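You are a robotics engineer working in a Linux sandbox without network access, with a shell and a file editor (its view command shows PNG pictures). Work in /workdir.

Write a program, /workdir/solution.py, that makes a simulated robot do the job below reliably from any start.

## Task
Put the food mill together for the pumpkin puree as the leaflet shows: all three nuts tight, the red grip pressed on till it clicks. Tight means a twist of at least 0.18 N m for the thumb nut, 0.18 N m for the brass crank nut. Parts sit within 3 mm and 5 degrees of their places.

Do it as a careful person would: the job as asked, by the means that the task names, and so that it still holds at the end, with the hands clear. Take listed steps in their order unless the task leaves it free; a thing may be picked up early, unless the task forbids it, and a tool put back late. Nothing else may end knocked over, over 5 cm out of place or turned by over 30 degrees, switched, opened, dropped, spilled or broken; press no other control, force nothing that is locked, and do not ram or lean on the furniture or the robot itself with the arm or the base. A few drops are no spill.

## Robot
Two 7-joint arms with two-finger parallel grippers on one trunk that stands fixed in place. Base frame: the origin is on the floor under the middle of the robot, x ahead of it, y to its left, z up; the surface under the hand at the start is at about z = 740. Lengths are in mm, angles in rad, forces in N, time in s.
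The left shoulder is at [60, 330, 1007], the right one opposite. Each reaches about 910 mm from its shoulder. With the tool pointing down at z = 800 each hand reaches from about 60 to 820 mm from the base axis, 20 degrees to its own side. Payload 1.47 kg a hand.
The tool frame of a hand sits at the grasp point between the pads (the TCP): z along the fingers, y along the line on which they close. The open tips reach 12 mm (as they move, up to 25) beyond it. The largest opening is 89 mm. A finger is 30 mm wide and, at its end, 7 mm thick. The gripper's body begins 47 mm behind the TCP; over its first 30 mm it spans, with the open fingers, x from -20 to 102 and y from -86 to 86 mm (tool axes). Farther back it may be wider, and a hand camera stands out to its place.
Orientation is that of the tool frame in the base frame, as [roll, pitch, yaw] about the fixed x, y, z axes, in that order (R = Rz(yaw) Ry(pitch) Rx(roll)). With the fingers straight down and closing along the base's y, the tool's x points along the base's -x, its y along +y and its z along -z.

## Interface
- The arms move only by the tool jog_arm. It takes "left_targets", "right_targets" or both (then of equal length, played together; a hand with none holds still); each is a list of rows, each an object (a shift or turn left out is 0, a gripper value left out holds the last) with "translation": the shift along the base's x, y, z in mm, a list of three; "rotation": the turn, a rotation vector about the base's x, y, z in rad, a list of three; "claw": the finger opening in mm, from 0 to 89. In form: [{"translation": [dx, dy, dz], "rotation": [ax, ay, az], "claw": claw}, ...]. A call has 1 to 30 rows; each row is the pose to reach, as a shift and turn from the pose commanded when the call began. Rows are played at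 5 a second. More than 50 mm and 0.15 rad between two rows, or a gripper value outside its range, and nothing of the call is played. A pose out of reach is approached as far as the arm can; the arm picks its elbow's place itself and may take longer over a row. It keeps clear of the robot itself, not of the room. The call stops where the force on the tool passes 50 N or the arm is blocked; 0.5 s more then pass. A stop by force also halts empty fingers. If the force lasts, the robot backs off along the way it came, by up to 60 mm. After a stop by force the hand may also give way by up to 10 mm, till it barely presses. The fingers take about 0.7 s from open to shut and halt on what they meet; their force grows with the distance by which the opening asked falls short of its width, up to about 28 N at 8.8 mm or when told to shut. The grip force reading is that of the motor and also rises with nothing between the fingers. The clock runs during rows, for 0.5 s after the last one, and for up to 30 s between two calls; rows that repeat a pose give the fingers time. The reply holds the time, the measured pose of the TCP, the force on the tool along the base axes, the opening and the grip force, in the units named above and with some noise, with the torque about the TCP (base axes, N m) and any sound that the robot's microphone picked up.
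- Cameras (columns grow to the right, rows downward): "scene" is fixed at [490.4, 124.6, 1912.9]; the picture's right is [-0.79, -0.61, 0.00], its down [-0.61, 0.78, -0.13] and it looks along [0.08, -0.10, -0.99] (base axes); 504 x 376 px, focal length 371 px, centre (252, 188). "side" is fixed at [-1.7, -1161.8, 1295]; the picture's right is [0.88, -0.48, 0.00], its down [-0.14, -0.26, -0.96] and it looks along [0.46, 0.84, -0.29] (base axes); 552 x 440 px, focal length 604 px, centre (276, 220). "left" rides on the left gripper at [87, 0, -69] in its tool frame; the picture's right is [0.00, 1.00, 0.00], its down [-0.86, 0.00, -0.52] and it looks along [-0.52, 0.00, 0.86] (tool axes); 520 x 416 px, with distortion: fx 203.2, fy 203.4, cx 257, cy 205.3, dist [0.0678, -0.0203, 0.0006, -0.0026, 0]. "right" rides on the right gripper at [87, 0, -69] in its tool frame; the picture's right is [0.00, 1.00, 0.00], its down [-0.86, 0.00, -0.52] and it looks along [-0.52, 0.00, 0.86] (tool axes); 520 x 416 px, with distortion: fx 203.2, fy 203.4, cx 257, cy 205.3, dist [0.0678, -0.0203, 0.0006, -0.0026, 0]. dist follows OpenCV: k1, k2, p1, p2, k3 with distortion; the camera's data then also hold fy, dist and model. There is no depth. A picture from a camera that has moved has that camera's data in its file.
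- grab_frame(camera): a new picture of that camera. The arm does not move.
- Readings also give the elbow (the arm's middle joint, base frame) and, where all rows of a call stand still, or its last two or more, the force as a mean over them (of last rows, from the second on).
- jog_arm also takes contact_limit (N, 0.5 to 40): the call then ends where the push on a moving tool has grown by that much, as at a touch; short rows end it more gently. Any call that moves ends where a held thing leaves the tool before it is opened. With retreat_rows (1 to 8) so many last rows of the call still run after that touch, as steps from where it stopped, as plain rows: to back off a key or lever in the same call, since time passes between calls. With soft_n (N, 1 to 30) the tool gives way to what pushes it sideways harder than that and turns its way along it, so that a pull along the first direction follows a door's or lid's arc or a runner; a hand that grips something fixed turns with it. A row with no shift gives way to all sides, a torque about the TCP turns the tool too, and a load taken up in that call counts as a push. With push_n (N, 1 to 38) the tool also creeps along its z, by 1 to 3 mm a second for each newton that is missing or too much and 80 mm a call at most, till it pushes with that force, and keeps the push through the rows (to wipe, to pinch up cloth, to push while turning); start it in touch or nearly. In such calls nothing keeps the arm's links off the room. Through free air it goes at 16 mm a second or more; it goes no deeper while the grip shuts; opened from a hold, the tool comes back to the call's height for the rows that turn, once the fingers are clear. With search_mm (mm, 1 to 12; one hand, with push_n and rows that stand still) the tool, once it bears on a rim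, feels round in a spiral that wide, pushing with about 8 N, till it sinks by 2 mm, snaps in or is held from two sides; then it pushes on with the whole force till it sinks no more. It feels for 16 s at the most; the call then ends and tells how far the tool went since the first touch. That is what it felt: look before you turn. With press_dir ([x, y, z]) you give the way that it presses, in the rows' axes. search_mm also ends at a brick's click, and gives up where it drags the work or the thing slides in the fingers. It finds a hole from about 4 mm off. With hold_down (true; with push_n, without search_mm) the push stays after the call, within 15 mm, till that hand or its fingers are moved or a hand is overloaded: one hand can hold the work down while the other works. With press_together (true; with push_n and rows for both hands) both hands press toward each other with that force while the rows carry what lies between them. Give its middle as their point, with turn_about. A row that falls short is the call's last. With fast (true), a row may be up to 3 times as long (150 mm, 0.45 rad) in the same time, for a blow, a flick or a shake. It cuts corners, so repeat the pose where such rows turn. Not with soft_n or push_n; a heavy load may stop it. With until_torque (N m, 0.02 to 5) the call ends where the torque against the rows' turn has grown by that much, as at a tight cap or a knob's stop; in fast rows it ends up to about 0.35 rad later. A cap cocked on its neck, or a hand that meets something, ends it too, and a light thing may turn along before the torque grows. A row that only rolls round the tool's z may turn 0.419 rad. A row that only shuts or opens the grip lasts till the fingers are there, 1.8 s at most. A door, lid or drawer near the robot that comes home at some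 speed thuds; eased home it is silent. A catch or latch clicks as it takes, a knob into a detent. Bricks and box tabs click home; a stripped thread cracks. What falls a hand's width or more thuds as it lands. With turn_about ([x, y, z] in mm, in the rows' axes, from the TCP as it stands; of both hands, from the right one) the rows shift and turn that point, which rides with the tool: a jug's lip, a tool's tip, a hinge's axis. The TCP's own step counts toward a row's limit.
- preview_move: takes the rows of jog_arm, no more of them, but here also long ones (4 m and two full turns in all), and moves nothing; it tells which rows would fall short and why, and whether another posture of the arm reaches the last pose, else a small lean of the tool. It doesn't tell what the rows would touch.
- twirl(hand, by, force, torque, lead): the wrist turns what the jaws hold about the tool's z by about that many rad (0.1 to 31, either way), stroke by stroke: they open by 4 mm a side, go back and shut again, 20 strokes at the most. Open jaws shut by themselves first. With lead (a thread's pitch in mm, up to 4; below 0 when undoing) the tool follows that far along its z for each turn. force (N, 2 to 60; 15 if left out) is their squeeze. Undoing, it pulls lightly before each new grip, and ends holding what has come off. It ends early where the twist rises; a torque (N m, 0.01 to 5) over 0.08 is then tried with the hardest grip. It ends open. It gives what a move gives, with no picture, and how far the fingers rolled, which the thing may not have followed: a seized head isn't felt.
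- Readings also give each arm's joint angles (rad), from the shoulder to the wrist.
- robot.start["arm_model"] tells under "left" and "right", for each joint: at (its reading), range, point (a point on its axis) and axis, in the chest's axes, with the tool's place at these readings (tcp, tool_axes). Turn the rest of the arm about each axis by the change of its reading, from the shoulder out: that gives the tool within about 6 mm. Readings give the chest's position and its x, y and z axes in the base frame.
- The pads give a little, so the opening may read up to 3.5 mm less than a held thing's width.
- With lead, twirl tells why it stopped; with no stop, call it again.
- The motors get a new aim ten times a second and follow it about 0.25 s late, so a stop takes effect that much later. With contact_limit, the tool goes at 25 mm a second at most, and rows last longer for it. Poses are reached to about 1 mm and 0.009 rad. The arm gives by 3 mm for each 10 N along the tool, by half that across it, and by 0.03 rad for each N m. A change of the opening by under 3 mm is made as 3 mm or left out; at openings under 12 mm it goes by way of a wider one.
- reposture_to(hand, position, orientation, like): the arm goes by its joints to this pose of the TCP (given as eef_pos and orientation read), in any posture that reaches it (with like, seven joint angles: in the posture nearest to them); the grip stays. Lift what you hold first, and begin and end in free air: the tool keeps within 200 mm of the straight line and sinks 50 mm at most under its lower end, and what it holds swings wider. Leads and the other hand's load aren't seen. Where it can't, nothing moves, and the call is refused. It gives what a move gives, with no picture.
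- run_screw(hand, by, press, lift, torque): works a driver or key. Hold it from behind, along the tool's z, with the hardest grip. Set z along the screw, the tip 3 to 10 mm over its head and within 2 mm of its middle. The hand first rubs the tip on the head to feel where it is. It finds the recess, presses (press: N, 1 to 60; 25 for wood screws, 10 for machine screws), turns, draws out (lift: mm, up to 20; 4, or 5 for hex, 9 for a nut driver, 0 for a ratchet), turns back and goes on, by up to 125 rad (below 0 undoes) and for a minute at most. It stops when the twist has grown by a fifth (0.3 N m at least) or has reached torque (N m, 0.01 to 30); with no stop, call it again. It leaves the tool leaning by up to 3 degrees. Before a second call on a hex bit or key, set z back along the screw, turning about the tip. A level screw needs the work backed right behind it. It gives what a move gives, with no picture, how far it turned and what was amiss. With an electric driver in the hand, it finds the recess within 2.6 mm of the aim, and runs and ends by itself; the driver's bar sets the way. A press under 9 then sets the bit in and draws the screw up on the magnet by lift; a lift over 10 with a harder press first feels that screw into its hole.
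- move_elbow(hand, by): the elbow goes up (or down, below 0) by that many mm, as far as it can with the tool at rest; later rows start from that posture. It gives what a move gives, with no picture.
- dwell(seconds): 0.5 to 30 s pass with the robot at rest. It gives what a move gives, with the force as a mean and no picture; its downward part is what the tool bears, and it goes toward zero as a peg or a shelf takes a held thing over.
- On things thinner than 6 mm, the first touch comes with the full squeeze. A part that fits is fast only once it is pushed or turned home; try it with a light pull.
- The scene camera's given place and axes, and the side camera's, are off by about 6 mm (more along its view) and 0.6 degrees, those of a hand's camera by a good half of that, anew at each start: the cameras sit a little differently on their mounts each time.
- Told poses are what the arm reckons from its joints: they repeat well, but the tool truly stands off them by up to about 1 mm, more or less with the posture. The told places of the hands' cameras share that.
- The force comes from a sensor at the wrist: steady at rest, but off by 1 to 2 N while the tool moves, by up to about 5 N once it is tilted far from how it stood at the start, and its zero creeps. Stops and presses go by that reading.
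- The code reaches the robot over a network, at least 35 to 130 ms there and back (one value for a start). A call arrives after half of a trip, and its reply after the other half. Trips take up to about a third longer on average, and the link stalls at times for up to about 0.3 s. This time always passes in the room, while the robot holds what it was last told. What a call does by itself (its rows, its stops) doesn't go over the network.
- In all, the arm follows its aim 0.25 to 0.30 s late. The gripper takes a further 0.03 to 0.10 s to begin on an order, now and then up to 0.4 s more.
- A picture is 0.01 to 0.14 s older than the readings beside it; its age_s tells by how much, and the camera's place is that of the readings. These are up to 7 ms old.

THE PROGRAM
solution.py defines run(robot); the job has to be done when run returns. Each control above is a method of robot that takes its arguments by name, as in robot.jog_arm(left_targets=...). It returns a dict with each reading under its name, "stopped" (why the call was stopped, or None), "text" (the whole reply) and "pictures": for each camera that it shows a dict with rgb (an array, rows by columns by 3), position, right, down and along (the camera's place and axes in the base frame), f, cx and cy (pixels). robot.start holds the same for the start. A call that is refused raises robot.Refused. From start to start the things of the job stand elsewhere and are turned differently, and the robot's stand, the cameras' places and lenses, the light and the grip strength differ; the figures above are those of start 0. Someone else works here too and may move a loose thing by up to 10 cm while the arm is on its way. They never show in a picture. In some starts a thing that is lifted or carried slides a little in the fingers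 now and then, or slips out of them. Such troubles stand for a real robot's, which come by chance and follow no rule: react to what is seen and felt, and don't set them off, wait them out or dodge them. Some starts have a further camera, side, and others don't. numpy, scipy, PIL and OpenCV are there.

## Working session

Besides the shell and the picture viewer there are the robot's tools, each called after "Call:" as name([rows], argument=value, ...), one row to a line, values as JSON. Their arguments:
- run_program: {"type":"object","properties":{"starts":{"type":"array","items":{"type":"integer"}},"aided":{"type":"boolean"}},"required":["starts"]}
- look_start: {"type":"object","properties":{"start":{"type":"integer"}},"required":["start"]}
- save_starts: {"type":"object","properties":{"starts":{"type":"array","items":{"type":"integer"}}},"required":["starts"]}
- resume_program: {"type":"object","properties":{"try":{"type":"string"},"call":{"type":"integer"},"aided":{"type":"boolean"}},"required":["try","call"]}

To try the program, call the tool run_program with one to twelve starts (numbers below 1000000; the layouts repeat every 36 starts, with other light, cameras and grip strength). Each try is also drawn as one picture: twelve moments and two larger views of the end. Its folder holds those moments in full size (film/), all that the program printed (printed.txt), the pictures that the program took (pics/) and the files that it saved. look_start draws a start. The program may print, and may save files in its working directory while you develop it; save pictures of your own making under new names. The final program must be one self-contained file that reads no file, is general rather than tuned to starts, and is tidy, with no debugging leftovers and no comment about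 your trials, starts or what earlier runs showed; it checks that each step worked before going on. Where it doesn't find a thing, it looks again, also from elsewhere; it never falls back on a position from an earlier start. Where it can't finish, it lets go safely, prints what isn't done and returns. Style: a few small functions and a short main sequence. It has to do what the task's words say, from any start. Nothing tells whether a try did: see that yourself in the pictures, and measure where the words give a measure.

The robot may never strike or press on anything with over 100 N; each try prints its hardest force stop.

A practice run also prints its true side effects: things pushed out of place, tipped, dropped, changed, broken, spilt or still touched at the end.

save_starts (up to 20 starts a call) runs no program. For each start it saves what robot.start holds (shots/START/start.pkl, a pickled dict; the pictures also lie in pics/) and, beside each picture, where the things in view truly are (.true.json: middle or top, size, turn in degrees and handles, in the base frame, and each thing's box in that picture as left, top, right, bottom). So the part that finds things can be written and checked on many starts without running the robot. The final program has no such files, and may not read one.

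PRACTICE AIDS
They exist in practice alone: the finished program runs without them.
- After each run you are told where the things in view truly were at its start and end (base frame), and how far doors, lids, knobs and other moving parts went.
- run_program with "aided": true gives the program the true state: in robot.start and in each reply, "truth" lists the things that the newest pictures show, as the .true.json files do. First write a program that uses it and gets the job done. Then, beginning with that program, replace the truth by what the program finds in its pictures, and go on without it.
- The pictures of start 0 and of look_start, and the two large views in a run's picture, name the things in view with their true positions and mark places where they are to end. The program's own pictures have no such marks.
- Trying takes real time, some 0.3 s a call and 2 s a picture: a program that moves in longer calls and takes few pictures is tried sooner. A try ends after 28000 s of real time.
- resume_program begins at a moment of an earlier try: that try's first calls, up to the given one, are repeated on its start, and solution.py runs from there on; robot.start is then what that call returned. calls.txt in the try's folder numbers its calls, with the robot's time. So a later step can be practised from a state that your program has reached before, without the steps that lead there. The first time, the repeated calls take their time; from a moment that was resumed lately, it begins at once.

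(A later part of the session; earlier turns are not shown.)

```bash
cd /workdir; cat src/70_steps.py src/80_run.py
```

```text
# ---------------------------------------------------------------- putting parts in place

def pick(arm, part, grasp, views, avoid):
    """Grips the part. Where the fingers land on something, that place joins avoid and they open less from then on."""
    hold = HOLDS[part]
    arm.travel(part.pose @ grasp @ APPROACH, hold.opening - 8 * bool(avoid))
    refit_loose(arm, part, views)
    touched = arm.feel(part.pose @ grasp)
    if norm((arm.pose - part.pose @ grasp)[:3, 3]) > hold.spare + 2 * (not touched):
        avoid.append(apply(part.pose @ grasp, hold.tips[0]))
        raise Failed(f'the fingers do not get round the {part.name}')
    if touched:
        arm.play([shift(z=1) @ arm.pose])
    if not arm.shut_on(hold.width):
        raise Failed(f'the fingers missed the {part.name}')
    arm.load, arm.held, arm.origin = part, inv(arm.pose) @ part.pose, part.pose


def set_down(arm, goal):
    """Puts the held part on the table."""
    arm.travel(shift(z=25) @ goal @ inv(arm.held))
    refit_load(arm, arm.look())
    arm.feel(shift(z=-20) @ goal @ inv(arm.held))
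    arm.let_go()
    arm.follow(arm.way_to(arm.pose @ APPROACH, 15))


def drag(arms, part, sweep, views):
    """Draws the part out of a spot where the open fingers have no room."""
    cost, arm, start, end = plan_drag(arms, part, sweep)
    if cost == np.inf or match(part, part.pose, views, known(part))[0] < 0.37:
        raise Failed(f'the {part.name} is not clearly seen where a hand can reach it')
    arm.travel(shift(z=6) @ start @ APPROACH, 0)
    arm.feel(shift(z=6) @ start)
    arm.feel(shift(z=-8) @ start)
    arm.play(arm.way_to(shift(*(end - start)[:3, 3]) @ arm.pose, 4), push_n=4, press_dir=[0, 0, -1])
    arm.play([shift(z=6) @ arm.pose, *arm.way_to(shift(z=6) @ arm.pose @ APPROACH, 15)])


def line_up(arm, spin, gauged=False):
    """Looks at the held part and the mill; gives the tool pose at which the part is on its seat."""
    view, seat = arm.look(), SEATS[arm.load]
    refit_load(arm, view, gauged)
    if not refit_mill([view]):
        raise Failed('the bowl is not where it was')
    if arm.load in (PADDLE, CRANK, GRIP):
        refit_part(seat.host, [view])
    return seat.pose @ spin @ inv(arm.held)


def gauge(arm, target):
    """Sets the held nut off centre on the tip of its thread, to learn how high it sits in the fingers."""
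    tip = shift(*4.4 * target[:3, 1] + SEATS[arm.load].entry * UP) @ target
    arm.follow(arm.way_to(shift(z=6) @ tip))
    if arm.feel(shift(z=-10) @ tip):
        arm.held = inv(arm.pose) @ shift(z=tip[2, 3] - arm.pose[2, 3]) @ arm.load.pose
    arm.play(arm.way_to(shift(z=10) @ arm.pose))


def jiggles(part):
    """Spots in the frame of the part's seat, each with small motions that help it over a rim from there.

    Wiping finds a stud or pin. The loose shaft would only go along with that, so parts are rocked onto it;
    so would the crank, unless the grip is wiped along it.
    """
    if part is GRIP:
        return [(shift(y=y), [shift(5 * sin(a)) for a in spread(0, 2 * pi, 0.45)]) for y in (0, 1.5, -1.5, 3, -3, 4.5, -4.5)]
    swing, roll = 0.04 * (part is CRANK), SEATS[part].rock
    wipes = [(shift(y=y), [shift(r * cos(a), r * sin(a)) @ turn(z=swing * r) for a in (way, way + pi / 2)
                           for r in reach * np.array([1, 2, 1, 0, -1, -2, -1, 0]) / 2])
             for y, way, reach in ((0, 0, 2.5), (1.6, 0, 2.5), (-1.6, 0, 2.5), (0, pi / 4, 4), (3.2, 0, 4), (-3.2, 0, 4))]
    rocks = [(shift(x, -1.2 * side), [*(turn(x=side * roll * share) for share in (0, 0.5, 1, 1, 0.5)), shift(-x, 1.2 * side)])
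             for x in (0, 2, -2, 3.5, -3.5) for side in (1, -1)]
    return rocks[:6] + wipes[:2] + rocks[6:] if roll else wipes


def pass_rim(arm, target):
    """Sets the held part anew on the rim that it bears on and jiggles it, spot by spot; tells whether it sank."""
    mouth, rim = inv(target) @ SEATS[arm.load].pose, arm.pose[2, 3]
    for spot, jiggle in jiggles(arm.load):
        start = shift(z=rim - target[2, 3]) @ target @ mouth @ spot @ inv(mouth)
        arm.play(shift(*arm.yielded + 3.5 * UP) @ np.array([arm.pose, arm.pose, *arm.way_to(start)]))
        arm.feel(shift(z=-5) @ start)
        if arm.pose[2, 3] > rim - 1.2:
            arm.play(arm.pose @ mouth @ jiggle @ inv(mouth), push_n=4, press_dir=[0, 0, -1])
        if arm.pose[2, 3] < rim - 1.2:
            return True
    return False


def lower(arm, target):
    """Feels down, past the rims that it meets, till the tool bears at the target's height; tells whether it does."""
    while True:
        arm.feel(shift(*(arm.pose[:3, 3] + arm.yielded - target[:3, 3])[:2], -8) @ target)
        above = arm.pose[2, 3] - target[2, 3]
        if above < 1.8 or not pass_rim(arm, target):
            return -6.5 < above < 1.8


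def caught(arm):
    """Whether the held part is round its stud or pin, which then resists a small shift both ways."""
    way, forces = SEATS[arm.load].pose[:3, 0], []
    for step in arm.yielded + UP + 2.5 * way, -5 * way, 2.5 * way - UP:
        arm.play([shift(*step) @ arm.pose] * 3)
        forces.append(arm.strain[:3] @ way)
    return min(-forces[0], forces[1]) > 0.8


def insert(arm, goal):
    """Lowers the held part onto its seat, lets go and checks that it sits there."""
    part = arm.load
    seat = SEATS[part]
    spin, hover = inv(seat.pose) @ goal, shift(z=seat.entry + 6)
    arm.travel(shift(z=max(seat.entry + 25, 125 - seat.height)) @ goal @ inv(arm.held))
    for _ in range(3):
        target = line_up(arm, spin)
        if HOLDS[part] is NUT_HOLD:
            gauge(arm, target)
        else:
            arm.feel(hover @ target)
        target = line_up(arm, spin, HOLDS[part] is NUT_HOLD)
        arm.follow(arm.way_to(hover @ target))
        if lower(arm, target) and (not seat.travel or caught(arm)):
            break
        arm.play(arm.way_to(shift(z=target[2, 3] + seat.entry + 20 - arm.pose[2, 3]) @ arm.pose, 10))
    else:
        raise Failed(f'the {part.name} does not go onto its seat')
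    arm.let_go()
    arm.rise(45)
    if not sits(part, [arm.look()]):
        raise Failed(f'the {part.name} is not seen on its seat')


def sits(part, views):
    """Whether the views show the part on its seat; if so, it is taken to be there."""
    before, seat = part.pose, SEATS[part]
    part.pose, part.mounted = seat.pose, True
    part.mounted = refit_mill(views) and (part is not GRIP or refit_part(CRANK, views)) and refit_part(part, views)
    if not part.mounted:
        part.pose = before
    elif part in (BAR, GRIP):
        part.pose = seat.pose
    return part.mounted


def next_carry(arms, part, sweep, avoid):
    """Plans a carry to the part's seat or, where that is too awkward, a step toward it; gives the plan and how it ends."""
    seat = SEATS[part]
    goals, rise = np.array([seat.pose @ turn(z=spin) for spin in seat.spins]), seat.entry + 25
    plan, put = plan_carry(arms, part, part.pose, goals, rise, sweep, avoid), insert
    if plan[0] > 4:
        middle = Sweep(close_views(nearest(arms, part.place), np.array([470, 0, 0])), ((300, -330), (690, 330)), known())
        if part.overturned(part.pose):
            goals = rightings(part, middle)
            plan, put = plan_carry(arms, part, part.pose, goals, rise, sweep, avoid), set_down
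        cost = plan[0]
        for stops in stopovers(part, middle):
            first = plan_carry(arms, part, part.pose, stops, 40, sweep, avoid)
            both = hypot(first[0], plan_carry(arms, part, stops[0], goals, rise, middle)[0]) if first[0] < cost else cost
            if both < cost:
                plan, cost, put = first, both, set_down
    return plan, put


def carry(arms, part, avoid):
    """Finds the part and takes it to its seat, or a step toward that."""
    if part in (CRANK, GRIP):
        refit_part(SEATS[part].host, locate_mill(arms))
    views = locate(arms, part)
    sweep = Sweep(views, (part.place[:2] - 90, part.place[:2] + 90), known())
    plan, put = next_carry(arms, part, sweep, avoid)
    if plan[0] == np.inf or len(avoid) > 2:
        avoid.clear()
        drag(arms, part, sweep, views)
    else:
        _, arm, grasp, goal = plan
        pick(arm, part, grasp, views, avoid)
        put(arm, goal)


# ---------------------------------------------------------------- fastening

BEARING, TIGHT, AMPLE = 0.09, 0.18, 0.3     # N m: a nut has come to bear, is tight, and is turned no further


def pivot(pose):
    """The point between the fingertips through which the axis of a gripped nut runs."""
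    return apply(pose, (0, 0, fingertip(NUT_HOLD.width) - 9))


def tight(torques):
    """Whether the latest torques on a nut show that it is tight."""
    return torques[-1] >= AMPLE or sum(torque >= TIGHT for torque in torques[-10:]) >= 5


def strokes(arm, arc, push, turned, most):
    """Turns the nut between the fingers on till it is tight, or has turned the most; tells whether it got tight.

    While the nut runs free the hand pushes on it and gives way sideways, lest it drag the mill.
    """
    stride, last = 3 if tilt(arc[0] @ DOWN) < 0.01 else 1, len(arc) - 1
    at, torques = len(arc) // 2, [0]
    while turned < most and not tight(torques):
        centring = min(last / 18, 1) * (pivot(arm.pose) - pivot(arc[0]))        # short strokes tell little of the middle
        back, before = shift(*centring[:2]) @ arc, arm.wrench[5]
        arm.follow([*back[at:0:-stride], back[0]])
        drift, at, sunk = (before - arm.wrench[5]) / at, 0, 0       # the sensor's zero drifts along the arc
        if not arm.shut_on(NUT_HOLD.width):
            raise Failed('the nut is not between the fingers')
        while at < last and turned < most and not tight(torques):
            free, high = max(torques[-4:]) < BEARING, pivot(arm.pose)[2] > pivot(arc[0])[2] - 2.5
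            count = min(6 if free and turned < 35 else 3, last - at)
            ease = GIVE * (arm.strain[:3] * (free, free, 1) - push * free * high * UP)
            step = shift(*pivot(arm.pose) + ease - pivot(arc[0])) @ arc[at:at + count + 1]
            if arm.play([*step[:-1:stride], step[-1]]):
                raise Failed('the hand was stopped while it turned a nut')
            at, turned, sunk = at + count, turned + count * NOTCH, sunk - ease[2]
            lever = (arm.pose[:3, 3] - pivot(arm.pose)) / 1000
            torques.append(arm.strain[5] + np.cross(lever, arm.strain[:3])[2] - drift * at)
        arm.let_go(12, (*arm.yielded[:2], sunk))
    return tight(torques)


def screw(arm, nut, arc, push, turned=0, most=55):
    """Brings the fingers round the nut and turns it along the arc; tells whether it is down and tight."""
    middle = len(arc) // 2
    arm.travel(shift(z=35) @ arc[middle], NUT_HOLD.opening)
    inspect(arm, nut)
    arc = shift(*(nut.pose[:3, 3] - pivot(arc[0]))[:2]) @ arc
    if arm.feel(arc[middle]):
        raise Failed(f'the fingers do not get round the {nut.name}')
    firm = strokes(arm, arc, push, turned, most)
    arm.rise(35)
    arm.follow(arm.way_to(shift(z=35) @ arc[middle]))
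    inspect(arm, nut)
    return firm and nut.pose[2, 3] < SEATS[nut].pose[2, 3] - 2


def fasten_bar(arms, nut):
    """Tightens a thumb nut with the arm that has more room round it."""
    ground = Ground(known(nut))
    (worth, arc), arm = max(((turning_arc(arm, nut, ground), arm) for arm in arms), key=lambda plan: plan[0][0])
    if not worth:
        raise Failed(f'no hand can turn the {nut.name}')
    if not screw(arm, nut, arc, 3):
        raise Failed(f'the {nut.name} did not get tight')


def swung(angles):
    """The motions that swing the crank round the shaft by these angles."""
    return about(CRANK.pose[:3, 3], np.array([turn(z=angle) for angle in angles]))


def fasten_crank(arms, nut):
    """Tightens the brass nut while the other hand holds the crank by its pin.

    The nut drags the shaft to one end of its play in the crank; a swing to and fro centres it before it is clamped.
    """
    set_crank(arms, 0.15)
    plan = plan_steadying(arms)
    if not plan:
        raise Failed('no hand can hold the crank')
    helper, grasp, arc = plan
    helper.travel(CRANK.pose @ grasp @ APPROACH, 30)
    inspect(helper, CRANK)
    if helper.feel(CRANK.pose @ grasp) or not helper.shut_on(PIN_HOLD.width):
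        raise Failed('the fingers missed the crank')
    helper.steadying = True
    for turned, most in (0, 34), (34, 42), (42, 58):
        if screw(helper.other, nut, arc, 14, turned, most):
            break
        pin = apply(CRANK.pose, (PIN, 0, 0))
        helper.play([shift(*place - pin) @ helper.pose for place in apply(swung((0.1, 0.19, 0.19, 0.1, 0)), [pin])[:, 0]])
    else:
        raise Failed(f'the {nut.name} did not get tight')
    helper.other.park()
    helper.let_go()
    helper.follow(helper.way_to(helper.pose @ APPROACH, 15))


def set_crank(arms, tolerance):
    """Turns the crank, and the paddle with it, till they lie along the bar."""
    for _ in range(7):
        views = locate_mill(arms)
        if not refit_part(CRANK, views):
            raise Failed('the crank is not in its place')
        play = wrap(twist(PADDLE.pose) - twist(CRANK.pose)) if BRASS_NUT.done and refit_part(PADDLE, views) else 0
        off = wrap(twist(BOWL.pose) - twist(CRANK.pose) - play / 2 * (abs(play) < 0.17))
        if abs(off) < tolerance:
            return
        level = shift(*CRANK.pose[:3, 3]) @ turn(z=twist(CRANK.pose)) @ inv(CRANK.pose)
        swing = swung(spread(0, np.clip(off, -1.2, 1.2), 0.06)) @ level
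        sweep = Sweep(views, (CRANK.place[:2] - 90, CRANK.place[:2] + 90), known())
        plan = plan_carry(arms, CRANK, CRANK.pose, swing[-1:] @ CRANK.pose, 40, sweep)
        if plan[0] == np.inf:
            raise Failed('no hand can turn the crank')
        _, arm, grasp, _ = plan
        arm.travel(CRANK.pose @ grasp @ APPROACH, HOLDS[CRANK].opening)
        if arm.feel(CRANK.pose @ grasp) or not arm.shut_on(HOLDS[CRANK].width):
            raise Failed('the fingers missed the crank')
        arm.play(shift(*arm.yielded) @ swing @ arm.pose)
        arm.let_go()
        arm.rise(45)
    raise Failed('the crank does not stay along the bar')


def fasten_grip(arms, grip):
    """Presses the grip on with shut fingers, harder and harder till it clicks."""
    top = shift(*apply(grip.pose, (0, 0, 42)))
    hands = np.array([top @ hand_pose((0, 0, 0), yaw, lean) @ shift(z=-fingertip(0))
                      for yaw, lean in product(around(24), radians((0, 8, 16)))])
    costs = np.array([effort(arm, hands, Ground(known(grip)), 0, 20) for arm in arms])
    which, index = np.unravel_index(costs.argmin(), costs.shape)
    arm, hand = arms[which], inv(top) @ hands[index]
    arm.travel(shift(z=30) @ top @ hand, 0)
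    inspect(arm, CRANK, grip)
    top = shift(*apply(grip.pose, (0, 0, 42)))
    arm.follow(arm.way_to(shift(z=8) @ top @ hand))
    if not arm.feel(shift(z=-8) @ top @ hand):
        raise Failed(f'the fingers missed the {grip.name}')
    for force in range(12, 37, 4):
        arm.play([arm.pose] * 8, push_n=force, press_dir=[0, 0, -1])
        clicked = re.search('heard:.*(snap|click)', arm.text)
        if clicked:
            break
    arm.play(arm.way_to(shift(z=arm.yielded[2] + 25) @ arm.pose, 4))
    if not clicked:
        raise Failed(f'the {grip.name} did not click')
# ---------------------------------------------------------------- the job

STEPS = [(DISC, None), (PADDLE, None), (SLEEVE, None), (BAR, None), *[(nut, fasten_bar) for nut in THUMB_NUTS],
         (CRANK, None), (BRASS_NUT, fasten_crank), (GRIP, fasten_grip)]


def withdraw(arms):
    """Puts back what the hands carry, lets go of all else and takes them out of the way."""
    for arm in sorted(arms, key=lambda arm: arm.steadying):
        if arm.load:
            with suppress(Failed):
                set_down(arm, arm.origin)
        if arm.load:
            arm.feel(shift(z=TABLE - arm.pose[2, 3]) @ arm.pose)
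        arm.let_go()
        arm.park()


def assemble(arms, part, fasten):
    """Mounts a part and fastens it, trying again after mishaps."""
    avoid = []
    for _ in range(12):
        try:
            if not part.mounted:
                carry(arms, part, avoid)
            if part.mounted and fasten:
                fasten(arms, part)
            part.done = part.mounted
            if part.done:
                return
        except Failed as trouble:
            print(f'Trying again: {trouble}.')
            withdraw(arms)
            views = locate_mill(arms)
            if part.pose is None or part.pose[2, 3] > TABLE + 28:
                sits(part, views)
    raise Failed(f'the {part.name} could not be fitted')


def run(robot):
    arms = left, right = Arm(robot, 'left'), Arm(robot, 'right')
    left.other, right.other = right, left
    for thing in THINGS:
        thing.pose, thing.mounted, thing.done, thing.fallen = None, False, False, False
    try:
        find_parts(find_fixtures(arms))
        for part, fasten in STEPS:
            assemble(arms, part, fasten)
        set_crank(arms, radians(1.6))
    except Failed as trouble:
        undone = ', '.join(part.name for part, _ in STEPS if not part.done)
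        print(f'Not done: {undone or "the crank along the bar"} ({trouble}).')
    with suppress(Failed):
        withdraw(arms)
```

```bash
cd /workdir; cat dev/seg.sh dev/lg.sh dev/ev.sh; awk '$1>=462 && $1<=490' runs/042_start114/log.txt | cut -c1-260
```

```text
#!/bin/bash
# seg.sh RUN START from to : log without looks, repostures and tracebacks
/workdir/dev/lg.sh $1 $2 $3 $4 | grep -E '^ *[0-9]+ t' | grep -v -E "look| rep |${X:-zzzz}" | sed -E 's/ Ey [-0-9.]+//; s/, / /g; s/\["stopped in row [0-9]+ \([a-z]+ hand\): //; s/ t[0-9]+ / /; s/refit_//'
#!/bin/bash
# lg.sh RUN START from to : compact log
awk -v a=${3:-0} -v b=${4:-99999} '($1+0>=a && $1+0<=b) || $1 !~ /^[0-9]+$/' /workdir/runs/$1_start$2/log.txt | sed -E "s/ T \[[^]]*\]//; s/ q \[[^]]*\]//; s/ +/ /g; s/\[ /[/g; s/ \]/]/g; s/the force on the tool changed by as much as was asked.*/TOUCH/; s/'contact_limit'/cl/; s/ w[0-9]+ / /" | cut -c1-${W:-200}
#!/bin/bash
# ev.sh RUN START from to : events only
W=${W:-150} X="refit_mill|load match|TQ|> pick|= insert|> locate|FAILED in carry${X:+|$X}" /workdir/dev/seg.sh $1 $2 $3 $4 | grep -E '^ *[0-9]+ (=|>|FAILED|REF)'
 462 t729 w1538      . r 1  [631.5 -79.7 924.5] [-179.8  -24.2   72.2] F [-0.3, -0.4, -0.6] T [0.09, -0.04, -0.01] g 25.5 q [ 0.3  0.4  0.   1.7  0.5  0.8 -1.2] Ey -281.9 
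 462 t729 w1538     = gauge brass nut [633.7 -72.8 901.8] y-2.9 t0.1
 463 t729 w1539     look right
 463 t729 w1539     = refit_load from [-5.8  0.1 30.5] moved [-0.2  0.1 -0.1] [ 0. -0.  0.] brass nut [633.7 -73.  901.8] y-2.9 t0.1
 463 t729 w1539       load match 0.52/42
 463 t729 w1540     = refit_mill True m0.68/325 bowl [642.5 -46.3 806. ] y-92.2 t0.0
 464 t732 w1542     . r 2  [629.3 -78.1 919.8] [-179.8  -24.2   72.2] F [-0.3, -0.5, -0.1] T [0.07, -0.05, 0.0] g 25.5 q [ 0.3  0.4  0.   1.8  0.5  0.8 -1.2] Ey -280.9 
 465 t733 w1546      . r 11 {'contact_limit': 4} [629.2 -78.3 914.1] [-179.8  -24.2   72.1] F [-0.5, -0.1, 0.8] T [0.02, -0.03, -0.01] g 25.5 q [ 0.3  0.4  0.   1.8  0.5  0.8 -1.2] Ey -281.2 ["stopped in row 6 (right hand): the force on the tool changed by as 
 465 t733 w1546      > pass_rim above 4.9
 466 t735 w1548       . r 3  [628.  -77.5 918.5] [-179.8  -24.2   72.1] F [-0.4, -0.3, -0.2] T [0.04, -0.07, -0.01] g 25.5 q [ 0.3  0.4  0.   1.8  0.5  0.8 -1.2] Ey -281.0 
 467 t737 w1551       . r 6 {'contact_limit': 4} [628.  -77.4 908.7] [-179.6  -24.7   72.6] F [0.1, -0.1, 0.3] T [0.06, -0.02, 0.01] g 25.5 q [ 0.3  0.4  0.   1.8  0.5  0.8 -1.3] Ey -280.8 
 467 t737 w1551      = pass_rim True above -0.5
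 468 t738 w1553      . r 5 {'contact_limit': 4} [629.  -77.3 908.8] [-179.5  -24.2   72.5] F [0.0, -0.5, 0.2] T [0.1, -0.03, 0.02] g 25.5 q [ 0.3  0.4  0.   1.8  0.5  0.8 -1.3] Ey -281.1 ["stopped in row 4 (right hand): the force on the tool changed by as much
 468 t738 w1553     = lower True above -0.4
 468 t738 w1553     > caught 
 469 t739 w1557      . r 3  [628.  -78.9 908.7] [-179.4  -24.4   72.1] F [0.1, 2.2, -1.0] T [0.12, -0.09, 0.0] g 25.5 q [ 0.3  0.4  0.   1.8  0.5  0.8 -1.3] Ey -282.1 
 470 t740 w1559      . r 3  [629.1 -76.6 909. ] [-179.5  -23.9   72. ] F [-0.2, -2.8, -1.9] T [-0.1, -0.03, 0.0] g 25.5 q [ 0.3  0.4  0.   1.8  0.5  0.8 -1.2] Ey -279.9 
 471 t742 w1562      . r 3  [628.5 -77.2 908.9] [-179.5  -24.3   72.1] F [-0.1, 0.2, -0.6] T [0.11, -0.03, 0.02] g 25.5 q [ 0.3  0.4  0.   1.8  0.5  0.8 -1.2] Ey -281.0 
 471 t742 w1562     = caught True brass nut
 472 t743 w1564     . r 4  [628.5 -77.4 908.8] [-179.5  -24.3   72. ] F [-0.1, -0.3, 0.2] T [0.05, -0.03, 0.01] g 43.7 q [ 0.3  0.4  0.   1.8  0.5  0.8 -1.2] Ey -281.0 
 473 t745 w1566     . r 5  [628.9 -77.3 953.7] [-179.5  -24.3   72. ] F [-0.5, -0.3, 0.1] T [0.07, -0.08, -0.02] g 43.7 q [ 0.3  0.4  0.   1.7  0.4  0.9 -1.2] Ey -285.1 
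 474 t745 w1567     look right
 474 t745 w1568      = refit_mill True m0.69/388 bowl [642.3 -46.5 806. ] y-92.3 t0.0
 474 t745 w1568      = refit_part True m0.64/60 brass nut [629.6 -71.3 886.8] y-93.0 t0.1
 474 t745 w1568     = sits True brass nut
 474 t745 w1568    = insert 
 474 t745 w1568   > fasten_crank 
 474 t745 w1568    > set_crank 
 475 t749 w1572     . r rep  [ 560.1 -152.1  963.5] [179.9 -25.6  -0.1] F [0.0, -0.4, 0.0] T [0.02, 0.0, 0.06] g 43.7 q [ 0.4 -0.  -0.1  2.2 -0.3  0.5  0.6] Ey -315.0 
 476 t751 w1573     . r 2  [ 560.5 -150.7  962.9] [-180.   -25.9    0.3] F [0.0, -0.1, -0.1] T [-0.01, -0.02, 0.05] g 88.8 q [ 0.4 -0.  -0.1  2.2 -0.3  0.5  0.6] Ey -315.0 
 477 t751 w1574     look right
 478 t752 w1576     . r rep  [560.4   8.5 964.3] [-180.   -25.6   -0.1] F [0.0, -0.3, 0.3] T [0.03, -0.03, 0.05] g 88.8 q [ 0.7  0.2 -0.   1.9 -0.4  0.7  0.9] Ey -257.0 
 479 t752 w1577     look right
 479 t752 w1579     = refit_mill True m0.54/919 bowl [643.2 -46.9 806. ] y-92.2 t0.0
 479 t752 w1580     = refit_part True m0.49/220 crank [ 628.8 -105.4  872.8] y-91.3 t5.1
 479 t752 w1580    = set_crank SET
 480 t761 w1593    . r 2  [560.4   8.2 982.6] [-180.   -25.8   -0.1] F [-0.2, -0.3, 0.1] T [0.03, -0.02, 0.06] g 88.8 q [ 0.7  0.2 -0.   1.9 -0.4  0.7  0.9] Ey -261.0 
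 481 t763 w1595    . r rep  [ 309.9 -330.1 1061. ] [180.   -0.1  -0.2] F [0.0, -0.4, 0.1] T [0.07, 0.0, -0.01] g 88.8 q [ 0.  -0.8  0.   2.4  0.   1.5  0. ] Ey -330.1 
 482 t766 w1598    . l rep  [ 562.7 -157.6 1227.8] [-163.4  -72.4   -1.9] F [0.6, -1.1, -0.2] T [0.11, 0.02, 0.12] g 88.8 q [ 1.1  0.5 -0.1  1.1 -1.2  1.3  1.4] Ey 156.0 
 483 t767 w1600    . l 9  [ 562.8 -158.2 1088.7] [-163.2  -72.9   -2.2] F [0.3, -0.6, -0.5] T [0.11, -0.03, 0.05] g 29.7 q [ 1.1  0.6 -0.1  1.4 -1.3  1.2  1.8] Ey 153.0 ['left hand out of reach, approached as far as the arm can: row 4 (row 4: the arm would mee
 484 t768 w1601    . l 6  [ 562.8 -158.2 1088.6] [-163.2  -72.8   -2.2] F [0.3, -0.5, -0.4] T [0.11, -0.03, 0.03] g 29.7 q [ 1.1  0.6 -0.1  1.4 -1.3  1.2  1.8] Ey 153.0 ['left hand out of reach, approached as far as the arm can: row 1 (row 1: the arm would mee
 484 t768 w1601    FAILED in fasten_crank the left hand fell short (out of reach)
 485 t769 w1603   . l 4  [ 562.7 -157.9 1088.5] [-163.2  -72.8   -2.3] F [0.9, -0.4, -0.4] T [0.1, 0.0, 0.05] g 47.6 q [ 1.1  0.6 -0.1  1.4 -1.3  1.2  1.8] Ey 153.0 
 486 t771 w1605   . l 5  [ 562.5 -156.9 1228.7] [-163.3  -72.8   -2.2] F [0.5, -0.8, -0.5] T [0.13, -0.04, 0.07] g 47.6 q [ 1.1  0.5 -0.1  1.1 -1.3  1.3  1.4] Ey 156.9 
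 487 t774 w1607   . l rep  [ 309.9  329.9 1064.3] [180.   -0.2  -0.1] F [0.6, 0.1, -0.4] T [0.0, 0.1, -0.01] g 47.6 q [ 0.  -0.8  0.   2.4  0.   1.5 -0. ] Ey 330.0 
 488 t775 w1608   . l 2  [ 310.   329.8 1060.1] [180.   -0.1   0. ] F [0.4, -0.3, -0.1] T [0.05, 0.07, -0.01] g 47.6 q [ 0.  -0.8 -0.   2.4  0.   1.5  0. ] Ey 330.0 
 489 t776 w1610   . r 4  [ 310.4 -330.  1060.6] [179.9   0.1  -0.2] F [-0.1, -0.5, 0.1] T [0.09, -0.02, 0.01] g 88.8 q [ 0.  -0.8  0.   2.4 -0.   1.5  0. ] Ey -330.0 
 490 t778 w1612   . r rep  [ 561.1 -151.6  987.8] [179.9 -25.8   0.1] F [-0.2, -0.5, 0.0] T [0.06, -0.04, 0.07] g 88.8 q [ 0.4 -0.1  0.   2.2 -0.3  0.6  0.6] Ey -317.2 
```

```bash
cd /workdir; awk '$1>=425 && $1<=436' runs/042_start89/log.txt | cut -c1-260; echo; awk '$1>=520 && $1<=532' runs/042_start86/log.txt | cut -c1-260; cat src/90_debug.py | head -120
```

```text
 425 t644 w1422     look right
 426 t647 w1424     . r rep  [ 400.3 -108.4  944.1] [-179.9   -2.6    0. ] F [0.1, 0.2, -0.1] T [-0.03, 0.01, -0.01] g 88.3 q [ 0.6 -0.2  0.   2.3 -0.   1.   0.6] Ey -334.9 
 427 t647 w1425     look right
 427 t647 w1427     = find 0.70 brass nut [ 356.8 -187.8  745.8] y-1.7 t3.9
 427 t647 w1427     = settle brass nut [ 357.  -187.6  747.5] y-1.7 t0.0
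 427 t647 w1427     = plan_carry 0.83 right lean 8>8 yaw 13>31 goal [615.3 -17.  879. ]
 427 t647 w1427    = next_carry True 0.83 tilt 0
 427 t647 w1427    > pick brass nut
 428 t651 w1431     . r rep  [ 347.8 -190.1  883.6] [180.   -7.9  13.2] F [0.1, -0.1, -0.2] T [0.02, 0.01, -0.01] g 88.3 q [ 0.5 -0.5  0.   2.8 -0.   0.7  0.3] Ey -371.1 
 429 t652 w1433     . r 3  [ 346.6 -190.1  823.9] [179.8  -8.2  13.3] F [0.1, -0.1, 0.0] T [0.01, 0.01, -0.01] g 43.1 q [ 0.4 -0.3  0.   2.9 -0.1  0.4  0.3] Ey -346.9 
 430 t652 w1434     look right
 431 t656 w1438     . r 17 {'contact_limit': 4} [ 355.6 -187.8  768.9] [-179.9   -8.    13.3] F [0.1, 0.0, 0.0] T [0.01, 0.0, -0.01] g 43.1 q [ 0.4 -0.1  0.   2.9 -0.1  0.2  0.3] Ey -313.8 
 432 t658 w1440     . r 2  [ 355.4 -187.9  768.8] [-179.9   -8.    13.2] F [0.1, -0.1, 0.0] T [0.01, 0.01, -0.01] g 23.9 q [ 0.4 -0.1  0.   2.9 -0.1  0.2  0.3] Ey -313.8 
 432 t658 w1440    = pick m0.66 gap 23.9 brass nut [ 357.1 -187.4  747.5] y-1.7 t0.0
 432 t658 w1440    > insert 
 433 t660 w1443     . r 4  [ 355.  -187.6  863.9] [-179.9   -8.    13.2] F [0.3, -0.1, -0.2] T [0.01, 0.03, -0.01] g 0.0 q [ 0.4 -0.4  0.   2.8 -0.   0.6  0.3] Ey -358.0 ['stopped in row 4 (right hand): the held thing left the tool; the commanded pose is now t
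 433 t660 w1443     FAILED in insert the brass nut slipped out of the fingers
 433 t660 w1443    FAILED in carry the brass nut slipped out of the fingers
 434 t661 w1445   . l 4  [ 310.1  330.  1060.2] [179.8  -0.2   0.2] F [0.4, -0.6, 0.3] T [0.11, 0.06, 0.0] g 60.0 q [-0.  -0.8 -0.   2.4  0.   1.5  0. ] Ey 329.7 ['heard: thud, thud']
 435 t663 w1447   . r 4  [ 355.1 -187.6  863.7] [-179.9   -8.    13.2] F [0.3, -0.1, -0.3] T [0.02, 0.04, -0.01] g 18.1 q [ 0.4 -0.4  0.   2.8 -0.   0.6  0.3] Ey -358.1 
 436 t664 w1448   . r 3  [ 354.8 -187.2  929.7] [-179.9   -8.    13.2] F [-0.1, -0.1, 0.0] T [0.01, -0.01, -0.01] g 18.1 q [ 0.4 -0.6  0.   2.7 -0.   0.9  0.2] Ey -376.1 

 520 t902 w1839     . l 17 {'contact_limit': 4} [638.4 534.3 770.2] [-179.9   -0.1   12.9] F [0.4, 0.1, 0.8] T [-0.03, 0.03, 0.01] g 41.4 q [-0.3  0.7 -0.   1.6  0.   0.8 -0.1] Ey 407.1 ["stopped in row 17 (left hand): the force on the tool changed by as much 
 521 t903 w1840     . l 1  [638.4 534.3 771.1] [-179.8   -0.1   12.9] F [-0.2, 0.2, 0.5] T [-0.01, 0.0, -0.01] g 41.4 q [-0.3  0.7 -0.   1.6  0.   0.8 -0.1] Ey 406.1 
 522 t905 w1842     . l 2  [638.6 534.3 771.2] [-179.8   -0.1   12.9] F [-0.2, 0.1, 0.5] T [0.01, -0.02, -0.01] g 23.9 q [-0.3  0.7 -0.   1.6  0.   0.8 -0.1] Ey 406.1 
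 522 t905 w1842    = pick m0.61 gap 23.9 crank [664.7 540.  752.5] y12.8 t0.0
 522 t905 w1842    > insert 
 523 t906 w1844     . l 4  [638.4 534.7 866.3] [-179.9   -0.1   12.9] F [0.1, 0.1, 0.0] T [0.01, 0.05, 0.0] g 23.9 q [-0.3  0.6 -0.   1.5  0.   1.  -0.1] Ey 397.2 
 524 t909 w1849     . l rep  [705.6  86.7 946.9] [-179.7    0.   -96.3] F [0.0, 0.1, 0.1] T [0.02, 0.02, 0.0] g 23.9 q [ 0.4  0.9  0.   0.7 -0.   1.5 -1.3] Ey 237.1 
 525 t911 w1851     . l 2  [706.4  84.1 942. ] [-179.7   -0.1  -96.3] F [-0.3, 0.1, 0.0] T [0.01, -0.01, -0.01] g 23.9 q [ 0.4  0.9  0.   0.7 -0.   1.5 -1.3] Ey 236.1 
 526 t911 w1852     look left
 526 t911 w1852     = refit_load from [-6.3  0.4 31.2] moved [2.  0.3 1.8] [ 0.5 -4.   0.1] crank [702.4  54.9 919.2] y-96.5 t4.0
 526 t911 w1852       load match 0.61/116
 526 t911 w1853     = refit_mill True m0.60/300 bowl [720.  115.5 806. ] y-95.0 t0.0
 526 t911 w1853     = refit_part True m0.62/43 paddle [721.   90.3 830. ] y-96.7 t0.8
 527 t915 w1858     . l 11 {'contact_limit': 4} [706.9  88.7 923.1] [179.8  -4.3 -96.8] F [0.2, 0.2, 0.2] T [0.0, 0.04, 0.0] g 23.9 q [ 0.3  0.9  0.1  0.9  0.   1.4 -1.4] Ey 249.1 
 528 t915 w1859     look left
 528 t915 w1859     = refit_load from [-4.3  0.7 33. ] moved [-0.2 -0.2  0. ] [ 0.2  0.5 -0.1] crank [702.6  58.2 902.7] y-96.9 t0.8
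 528 t915 w1859       load match 0.67/116
 528 t915 w1860     = refit_mill True m0.61/277 bowl [720.1 115.7 806. ] y-94.9 t0.0
 528 t915 w1860     = refit_part True m0.59/43 paddle [721.1  90.9 830. ] y-96.7 t0.7
 529 t917 w1862     . l 2  [706.9  88.7 923.1] [179.8  -4.3 -96.8] F [0.2, 0.1, 0.5] T [0.01, 0.05, 0.0] g 0.0 q [ 0.3  0.9  0.1  0.9  0.   1.4 -1.4] Ey 249.1 ['heard: thud', 'stopped in row 1 (left hand): the held thing left the tool; the commanded pose is no
 529 t917 w1862     FAILED in insert the crank slipped out of the fingers
 529 t917 w1862    FAILED in carry the crank slipped out of the fingers
 530 t918 w1863   . l 4  [706.9  88.8 923.1] [179.8  -4.3 -96.8] F [0.1, 0.3, 0.6] T [-0.02, 0.03, 0.0] g 17.9 q [ 0.3  0.9  0.1  0.9  0.   1.4 -1.4] Ey 249.1 
 531 t920 w1864   . l 2  [707.1  88.9 944.6] [179.8  -4.3 -96.8] F [0.3, 0.0, 0.7] T [0.02, 0.07, 0.0] g 17.9 q [ 0.3  0.9  0.1  0.8  0.   1.5 -1.3] Ey 247.9 
 532 t922 w1867   . l rep  [ 310.1  330.3 1059.8] [179.8   0.1  -0.1] F [0.0, 0.2, 0.5] T [-0.01, 0.01, 0.0] g 17.9 q [-0.  -0.8  0.   2.4  0.   1.5 -0. ] Ey 326.8 


# ================================================================ debug appendix
import pickle, time, traceback
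np.set_printoptions(precision=1, suppress=True, linewidth=250)
_MAXFAIL, _MAXWALL = 9, 5500
_LOG, _VIEWS, _S = open('log.txt', 'w'), open('views.pkl', 'wb'), dict(n=0, t=0, truth={}, t0=time.time(), depth=0)
_NM = {'bowl': 'food mill bowl', 'sieve disc': 'sieve disc', 'paddle': 'mill paddle', 'cross bar': 'cross bar', 'crank': 'mill crank', 'red grip': 'crank grip',
       'brass nut': 'brass crank nut', 'first thumb nut': 'thumb nut', 'second thumb nut': 'thumb nut', 'sleeve': 'bearing sleeve', 'leaflet': 'leaflet'}
_CEN = {'bowl': (-25.5, 11, 66), 'sieve disc': (0, 0, 10.5), 'paddle': (0, 16, 54), 'cross bar': (0, 0, 3), 'crank': (33, 0, 12.5), 'red grip': (0, 0, 21), 'sleeve': (0, 0, 23.5), 'leaflet': (96, 0, 133)}


def _log(*a):
    print('%4d t%.0f w%.0f' % (_S['n'], _S['t'], time.time() - _S['t0']), ' ' * _S['depth'], *a, file=_LOG, flush=True)


def _desc(t, pose=None):
    pose = t.pose if pose is None else pose
    if pose is None:
        return t.name + ' None'
    c = apply(pose, _CEN.get(t.name, (0, 0, 7.5)))
    s = '%s %s y%.1f t%.1f' % (t.name, c, np.degrees(twist(pose)), np.degrees(tilt(pose)))
    T = _S['truth'].get(_NM[t.name])
    if T:
        x = min(T, key=lambda x: norm(c - x['centre']))
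        s += ' ERR %s (y%d t%d)' % (c - x['centre'], x['yaw'], x['tilt'])
    return s


class _Proxy:
    def __init__(self, robot):
        self.r, self.start, self.Refused = robot, robot.start, robot.Refused

    def __getattr__(self, name):
        def call(**kw):
            try:
                o = getattr(self.r, name)(**kw)
            except self.Refused as e:
                _log('REFUSED', name, str(e)[:300])
                raise
            _S['n'] += 1
            if time.time() - _S['t0'] > _MAXWALL:
                raise RuntimeError('dev guard: time')
            _S['t'] = o.get('time', _S['t'])
            if o.get('truth') and name == 'grab_frame':
                for k in {t['name'] for t in o['truth']}:
                    _S['truth'][k] = [t for t in o['truth'] if t['name'] == k]
            if name != 'grab_frame':
                h = 'left' if 'left_targets' in kw or kw.get('hand') == 'left' else 'right'
                extra = [l[:200] for l in o['text'].split('\n') if l and not l.startswith(('left_', 'right_', 'chest', 'time', 'stops so', 'left joints', 'right joints', 'truth'))]
                _log('.', h[0], len(kw.get(h + '_targets', [])) or name[:3], {k: v for k, v in kw.items() if 'targets' not in k and k not in ('press_dir', 'position', 'orientation', 'like', 'hand')} or '', np.array(o[h + '_eef_pos']), np.degrees(o[h + '_orientation']),
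                     'F', o[h + '_wrist_force'], 'T', o[h + '_torque'], 'g', o[h + '_finger_gap'], 'q', np.array(o[h + '_joint angles']), 'Ey', o[h + '_elbow'][1], extra or '')
            return o
        return call


_look = Arm.look


def _look2(arm):
    v = _look(arm)
    v.n = _S['n']
    p = dict(v.lens)
    p['rgb'] = cv2.imencode('.png', p['rgb'])[1]
    pickle.dump(dict(n=v.n, picture=p, side=arm.side, pose=arm.pose, gap=arm.gap, error=arm.camera_error, truth=dict(_S['truth']), load=arm.load and THINGS.index(arm.load),
                     poses=[t.pose for t in THINGS], mounted=[t.mounted for t in THINGS]), _VIEWS)
    _VIEWS.flush()
    _log('look', arm.side)
    return v


Arm.look = _look2


def _trace(name, after=None, before=None):
    f = globals()[name]

    def g(*a, **kw):
        if before:
            _log('>', name, before(*a, **kw))
        _S['depth'] += 1
        try:
            r = f(*a, **kw)
        except Failed as e:
            _log('FAILED in', name, e)
            if e is not _S.get('last'):
                _S['last'], _S['fails'] = e, _S.get('fails', 0) + 1
            if _S['fails'] >= _MAXFAIL or 'blocked' in str(e):
                raise RuntimeError('dev guard')
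            raise
        finally:
            _S['depth'] -= 1
        if after:
            _log('=', name, after(r, *a, **kw))
        return r
    globals()[name] = g


_match = match


def match(*a):
    _S['match'] = r = _match(*a)
    return r


def _plan(r, arms, part, start, *a):
    if len(r) < 2:
        return 'none'
    return '%.2f %s lean %.0f>%.0f yaw %.0f>%.0f goal %s' % (r[0], r[1].side, *[np.degrees(f(p @ r[2] @ DOWN)) for f in (tilt, twist) for p in (start, r[3])], r[3][:3, 3])


_trace('find', lambda r, t, *a, **k: '%.2f %s' % (r[0], _desc(t, r[1]) if r[1] is not None else t.name))
_trace('calibrate', lambda r, arm: '%s %s %s %s' % (r, arm.camera_error[:3, 3], np.degrees(rotation_vector(arm.camera_error)), _desc(BOWL)))
_trace('find_wall', lambda r, v: r)
_trace('settle', lambda r, t, v: _desc(t))
_bf = best_fit


def best_fit(*a):
```

```bash
cd /workdir; grep -a "arm would mee" runs/042_start114/log.txt | head -2 | cut -c200-; sed -n '483,484p' runs/042_start114/calls.txt | cut -c1-600; ls runs/042_start114; awk '$1>=474 && $1<=560' runs/042_start105/log.txt | grep -v -E "look|rep " | sed -E "s/ q \[[^]]*\]//; s/ +/ /g" | cut -c1-170 | head -120
```

```text
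oached as far as the arm can: row 4 (row 4: the arm would meet the other arm; short by 21.0 mm and 0.0 rad)']
oached as far as the arm can: row 1 (row 1: the arm would meet the other arm; short by 36.0 mm and 0.0 rad)']
483 767.0 s jog_arm
484 767.8 s jog_arm
calls.txt
film
film.png
log.txt
pics
printed.txt
solution.py
views.pkl
 474 t765 w1556 . r 4 [ 643.3 -307. 867.8] [179.9 0. 59.5] F [0.3, 0.1, 0.2] T [-0.03, 0.05, 0.0] g 0.0 Ey -325.0 ['stopped in row 4 (right hand): the held thing left the
 474 t765 w1556 FAILED in insert the brass nut slipped out of the fingers
 474 t765 w1556 FAILED in carry the brass nut slipped out of the fingers
 475 t767 w1558 . l 4 [ 310.3 329.6 1059.9] [-179.8 0. 0.1] F [0.2, -0.3, 0.1] T [0.05, 0.05, 0.0] g 59.8 Ey 330.0 
 476 t769 w1559 . r 4 [ 643.2 -307. 867.7] [-180. 0. 59.5] F [0.1, -0.2, 0.0] T [-0.01, 0.03, 0.01] g 18.0 Ey -325.0 
 477 t770 w1560 . r 2 [ 643.4 -306.9 911.3] [-180. 0. 59.5] F [0.2, 0.0, -0.1] T [-0.03, 0.06, 0.0] g 18.0 Ey -325.0 
 480 t776 w1566 . r 2 [543.2 -93.4 944.5] [-179.4 -26. -0.2] F [0.2, -0.4, 0.0] T [0.03, 0.05, 0.02] g 88.7 Ey -302.0 
 483 t777 w1572 = refit_mill True m0.54/874 bowl [622.3 12.4 806. ] y-92.0 t0.0
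 483 t777 w1573 = refit_mill True m0.54/868 bowl [622.3 12.4 806. ] y-92.0 t0.0
 483 t777 w1573 = refit_part False m0.15/116 brass nut [610.4 -12.7 886.5] y-90.7 t0.0
 483 t777 w1573 = sits False brass nut
 483 t777 w1573 > locate brass nut
 484 t782 w1578 . r 2 [542.9 66.6 964.3] [180. -25.8 -0.1] F [0.2, -0.3, -0.2] T [0.02, 0.03, 0.02] g 88.7 Ey -232.9 
 487 t787 w1582 . l 2 [ 422.4 272.2 1000.1] [180. -25.2 -0.1] F [0.3, 0.1, 1.1] T [0.0, 0.12, -0.01] g 88.7 Ey 353.9 
 495 t795 w1595 . l 2 [ 503.6 41.8 1014.8] [179.8 -26.4 0. ] F [0.2, -0.1, 0.8] T [0.03, 0.09, 0.0] g 88.7 Ey 310.0 
 498 t800 w1601 . r 2 [ 422.3 -272.3 1000. ] [180. -25.3 0. ] F [0.4, -0.3, -0.1] T [0.02, 0.07, 0.02] g 88.7 Ey -354.1 
 505 t806 w1617 = find 0.61 brass nut [ 591.4 -315.7 742.6] y-2.5 t3.2
 505 t806 w1619 = find 0.60 red grip [783.2 259.9 750.8] y11.3 t83.6
 507 t816 w1627 . r 2 [ 521.7 -234.9 943.6] [179.8 -25.8 0.1] F [0.3, -0.4, 0.0] T [0.03, 0.05, 0.03] g 88.7 Ey -330.2 
 510 t818 w1633 = find 0.65 brass nut [ 592.4 -316.4 742.3] y-3.3 t4.2
 512 t822 w1637 . r 3 [ 487.6 -350.6 820.9] [179.8 -25.6 0.3] F [0.2, -0.3, 0.1] T [0.02, 0.05, 0.03] g 88.7 Ey -325.8 
 514 t824 w1640 . r 2 [ 487.7 -350.9 864.5] [179.6 -25.4 0.3] F [0.2, -0.4, 0.1] T [0.03, 0.05, 0.03] g 88.7 Ey -337.0 
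 516 t827 w1642 . r 2 [ 556.9 -281.5 819.6] [-179.9 -25.6 0.1] F [0.0, -0.3, -0.1] T [0.03, 0.02, 0.02] g 88.7 Ey -319.9 
 517 t827 w1648 = find 0.60 brass nut [ 592.1 -316.4 742.7] y3.6 t2.4
 517 t827 w1648 = settle brass nut [ 592.2 -316.5 747.5] y3.4 t0.0
 517 t827 w1648 = plan_carry 1.06 right lean 8>8 yaw -87>29 goal [610.4 -12.7 879. ]
 517 t827 w1648 = next_carry True 1.06 tilt 0
 517 t827 w1648 > pick brass nut
 518 t832 w1653 . r 3 [ 557.4 -281.5 865.2] [-179.9 -25.7 0. ] F [0.3, -0.3, 0.1] T [0.02, 0.07, 0.04] g 88.7 Ey -325.0 
 520 t836 w1657 . r 2 [ 591.9 -306.8 824.1] [-179.6 -8.1 -86.7] F [0.3, 0.2, 0.0] T [-0.06, 0.06, 0.0] g 42.8 Ey -313.9 
 522 t840 w1662 . r 17 {'contact_limit': 4} [ 592.1 -314. 769.2] [179.9 -8.1 -86.6] F [0.2, 0.3, 0.3] T [-0.06, 0.05, 0.01] g 42.8 Ey -312.1 
 523 t841 w1664 . r 2 [ 592. -314.5 769.1] [179.9 -7.9 -86.6] F [0.2, 0.5, 0.6] T [-0.05, 0.05, 0.0] g 24.1 Ey -313.0 
 523 t841 w1664 = pick m0.44 gap 24.1 brass nut [ 592.2 -316.5 747.5] y3.4 t0.0
 523 t841 w1664 > insert 
 524 t843 w1667 . r 4 [ 592.3 -313.9 864.8] [179.9 -7.9 -86.6] F [0.2, 0.2, -0.5] T [-0.05, 0.05, 0.0] g 24.1 Ey -315.9 
 527 t849 w1677 . r 2 [607.7 -13.2 938.7] [-179.9 -8.3 29.6] F [0.3, -0.4, -0.5] T [0.05, 0.07, 0.02] g 24.1 Ey -243.0 
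 528 t849 w1679 = refit_load from [-2. -0.2 29.1] moved [4.5 0.2 0.2] [-0.4 14.6 -0. ] brass nut [611.8 -10.8 917.3] y119.6 t15.0
 528 t849 w1679 load match 0.39/35
 528 t849 w1679 = refit_mill True m0.61/349 bowl [622.4 12.6 806. ] y-92.0 t0.0
 529 t852 w1684 . r 3 [613.9 -16.3 919.2] [-179.9 6.9 29.2] F [0.2, 0.1, -0.5] T [-0.03, 0.05, 0.0] g 24.1 Ey -212.8 
 530 t853 w1687 . r 9 {'contact_limit': 4} [614.3 -15.6 914.5] [-179.9 6.8 29.2] F [0.5, 0.1, 0.5] T [-0.02, 0.03, 0.0] g 24.1 Ey -213.0 ["stopped in row 6 (right hand): 
 531 t854 w1689 . r 1 [613.3 -15.9 924.5] [-179.9 6.8 29.2] F [0.3, 0.0, -0.5] T [-0.04, 0.06, 0.01] g 24.1 Ey -214.1 
 531 t854 w1689 = gauge brass nut [612.4 -16.3 901.5] y119.2 t0.3
 532 t854 w1690 = refit_load from [ 2.6 -0. 30.4] moved [-1.1 -0. 0.1] [-0.1 0. 0.1] brass nut [611.4 -16.8 901.5] y119.2 t0.4
 532 t854 w1690 load match 0.41/38
 532 t854 w1691 = refit_mill True m0.57/333 bowl [622.3 12.3 806. ] y-91.6 t0.0
 533 t856 w1694 . r 2 [613.2 -12.3 920. ] [-179.3 6.5 29.8] F [0.2, 0.0, -0.3] T [-0.02, 0.04, 0.01] g 24.1 Ey -214.1 
 534 t858 w1699 . r 11 {'contact_limit': 4} [613.7 -11.8 914.4] [-179.3 6.4 29.7] F [0.3, 0.1, 0.7] T [-0.05, 0.03, 0.01] g 24.1 Ey -214.1 ["stopped in row 7 (right hand)
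 534 t858 w1699 > pass_rim above 4.9
 535 t860 w1701 . r 3 [611.8 -12. 918.5] [-179.6 7. 29.7] F [0.2, 0.1, -0.3] T [-0.05, 0.04, 0.01] g 24.1 Ey -211.9 
 536 t861 w1705 . r 6 {'contact_limit': 4} [612.9 -11.6 914.4] [-179.6 7. 29.7] F [0.6, 0.0, 0.5] T [-0.05, 0.03, 0.01] g 24.1 Ey -211.9 ["stopped in row 6 (right hand): 
 537 t865 w1716 . r 16 {'push_n': 4} [612.8 -11.1 914.3] [-179.5 6.8 29.7] F [0.0, 0.6, 4.2] T [-0.02, 0.04, 0.01] g 24.1 Ey -211.9 
 538 t867 w1719 . r 3 [613.8 -12.7 918. ] [-179.6 7. 29.7] F [-0.2, 0.2, -0.6] T [-0.07, 0.0, 0.01] g 24.1 Ey -212.1 
 539 t868 w1722 . r 6 {'contact_limit': 4} [614.4 -12.1 913.8] [-179.6 6.8 29.7] F [0.5, 0.1, 0.3] T [-0.02, 0.04, 0.01] g 24.1 Ey -211.9 ["stopped in row 6 (right hand):
 540 t872 w1733 . r 16 {'push_n': 4} [615. -11.5 906.5] [-179.6 6.6 29.7] F [0.6, 0.9, 3.5] T [0.0, 0.04, 0.01] g 24.1 Ey -211.9 
 540 t872 w1733 = pass_rim True above -3.0
 541 t874 w1736 . r 4 {'contact_limit': 4} [615.6 -10.8 905.5] [-179.5 6.4 29.7] F [0.0, 0.4, 0.6] T [0.0, -0.01, 0.02] g 24.1 Ey -211.9 ["stopped in row 4 (right hand): 
 541 t874 w1736 = lower True above -4.0
 541 t874 w1736 > caught 
 542 t875 w1739 . r 3 [616. -12.4 906.1] [-179.4 6.3 29.8] F [0.4, 2.6, -2.4] T [0.04, 0.0, 0.0] g 24.1 Ey -212.9 
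 543 t876 w1742 . r 3 [616. -9. 907.8] [-179.7 6.5 29.7] F [0.7, -2.5, 1.0] T [-0.11, 0.01, 0.02] g 24.1 Ey -211.1 
 544 t877 w1745 . r 3 [615.9 -10.2 906.8] [-179.5 6.4 29.8] F [0.1, 0.2, 1.1] T [-0.05, 0.06, 0.01] g 24.1 Ey -212.1 
 544 t877 w1745 = caught True brass nut
 545 t879 w1749 . r 4 [615.9 -10.4 906.7] [-179.5 6.5 29.7] F [0.2, 0.1, 0.1] T [-0.06, 0.04, 0.01] g 42.5 Ey -212.1 
 546 t880 w1750 . r 5 [615.8 -10.5 952.5] [-179.5 6.5 29.7] F [0.2, 0.2, 0.1] T [-0.07, 0.04, 0.01] g 42.5 Ey -212.1 
 547 t880 w1752 = refit_mill True m0.57/361 bowl [622.1 12.2 806. ] y-92.0 t0.0
 547 t880 w1752 = refit_part True m0.51/59 brass nut [610.5 -12.3 877.9] y-90.7 t0.1
 547 t880 w1752 = sits True brass nut
 547 t880 w1752 = insert 
 547 t880 w1752 > fasten_crank 
 547 t880 w1752 > set_crank 
 549 t885 w1756 . r 2 [540.3 67.3 955.1] [179.9 -25.7 0.2] F [0.5, -0.4, 0.1] T [0.02, 0.09, 0.03] g 88.7 Ey -231.0 
 552 t887 w1761 = refit_mill True m0.56/875 bowl [622.1 12.5 806. ] y-92.0 t0.0
 552 t887 w1762 = refit_part True m0.58/222 crank [608.8 -46.2 873.1] y-90.9 t4.8
 552 t887 w1762 = set_crank SET
 554 t901 w1779 . r 2 [ 575.3 -136.7 913.8] [-173.4 -68.2 53.2] F [0.8, -2.5, 0.2] T [0.06, 0.07, 0.26] g 29.6 Ey -319.0 
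 555 t901 w1781 = refit_mill True m0.53/398 bowl [622.6 12.9 806. ] y-91.8 t0.0
 555 t901 w1781 = refit_part True m0.56/109 crank [609.7 -44.2 872.8] y-90.5 t5.3
 556 t906 w1785 . r 18 {'contact_limit': 4} [602.4 -91.1 893.6] [-172.5 -68.6 52.4] F [0.8, -2.4, 0.4] T [0.04, 0.09, 0.28] g 29.6 Ey -305.1 
 557 t908 w1787 . r 2 [602.7 -91.4 894.3] [-172.7 -68.8 52.4] F [1.7, -2.9, 2.4] T [0.1, 0.01, 0.21] g 8.2 Ey -305.1 
 557 t908 w1787 > screw left arc 24 pitch 0
 559 t913 w1799 . l 3 [610.4 -14. 937.9] [-179.7 0. 13.6] F [-0.1, -0.1, 0.3] T [0.02, -0.01, 0.0] g 43.2 Ey 212.1 
 560 t913 w1801 = refit_mill True m0.59/356 bowl [624.2 11.5 806. ] y-92.0 t0.0
 560 t913 w1801 = refit_part True m0.47/59 brass nut [612.8 -13.7 878. ] y-90.8 t0.1
```

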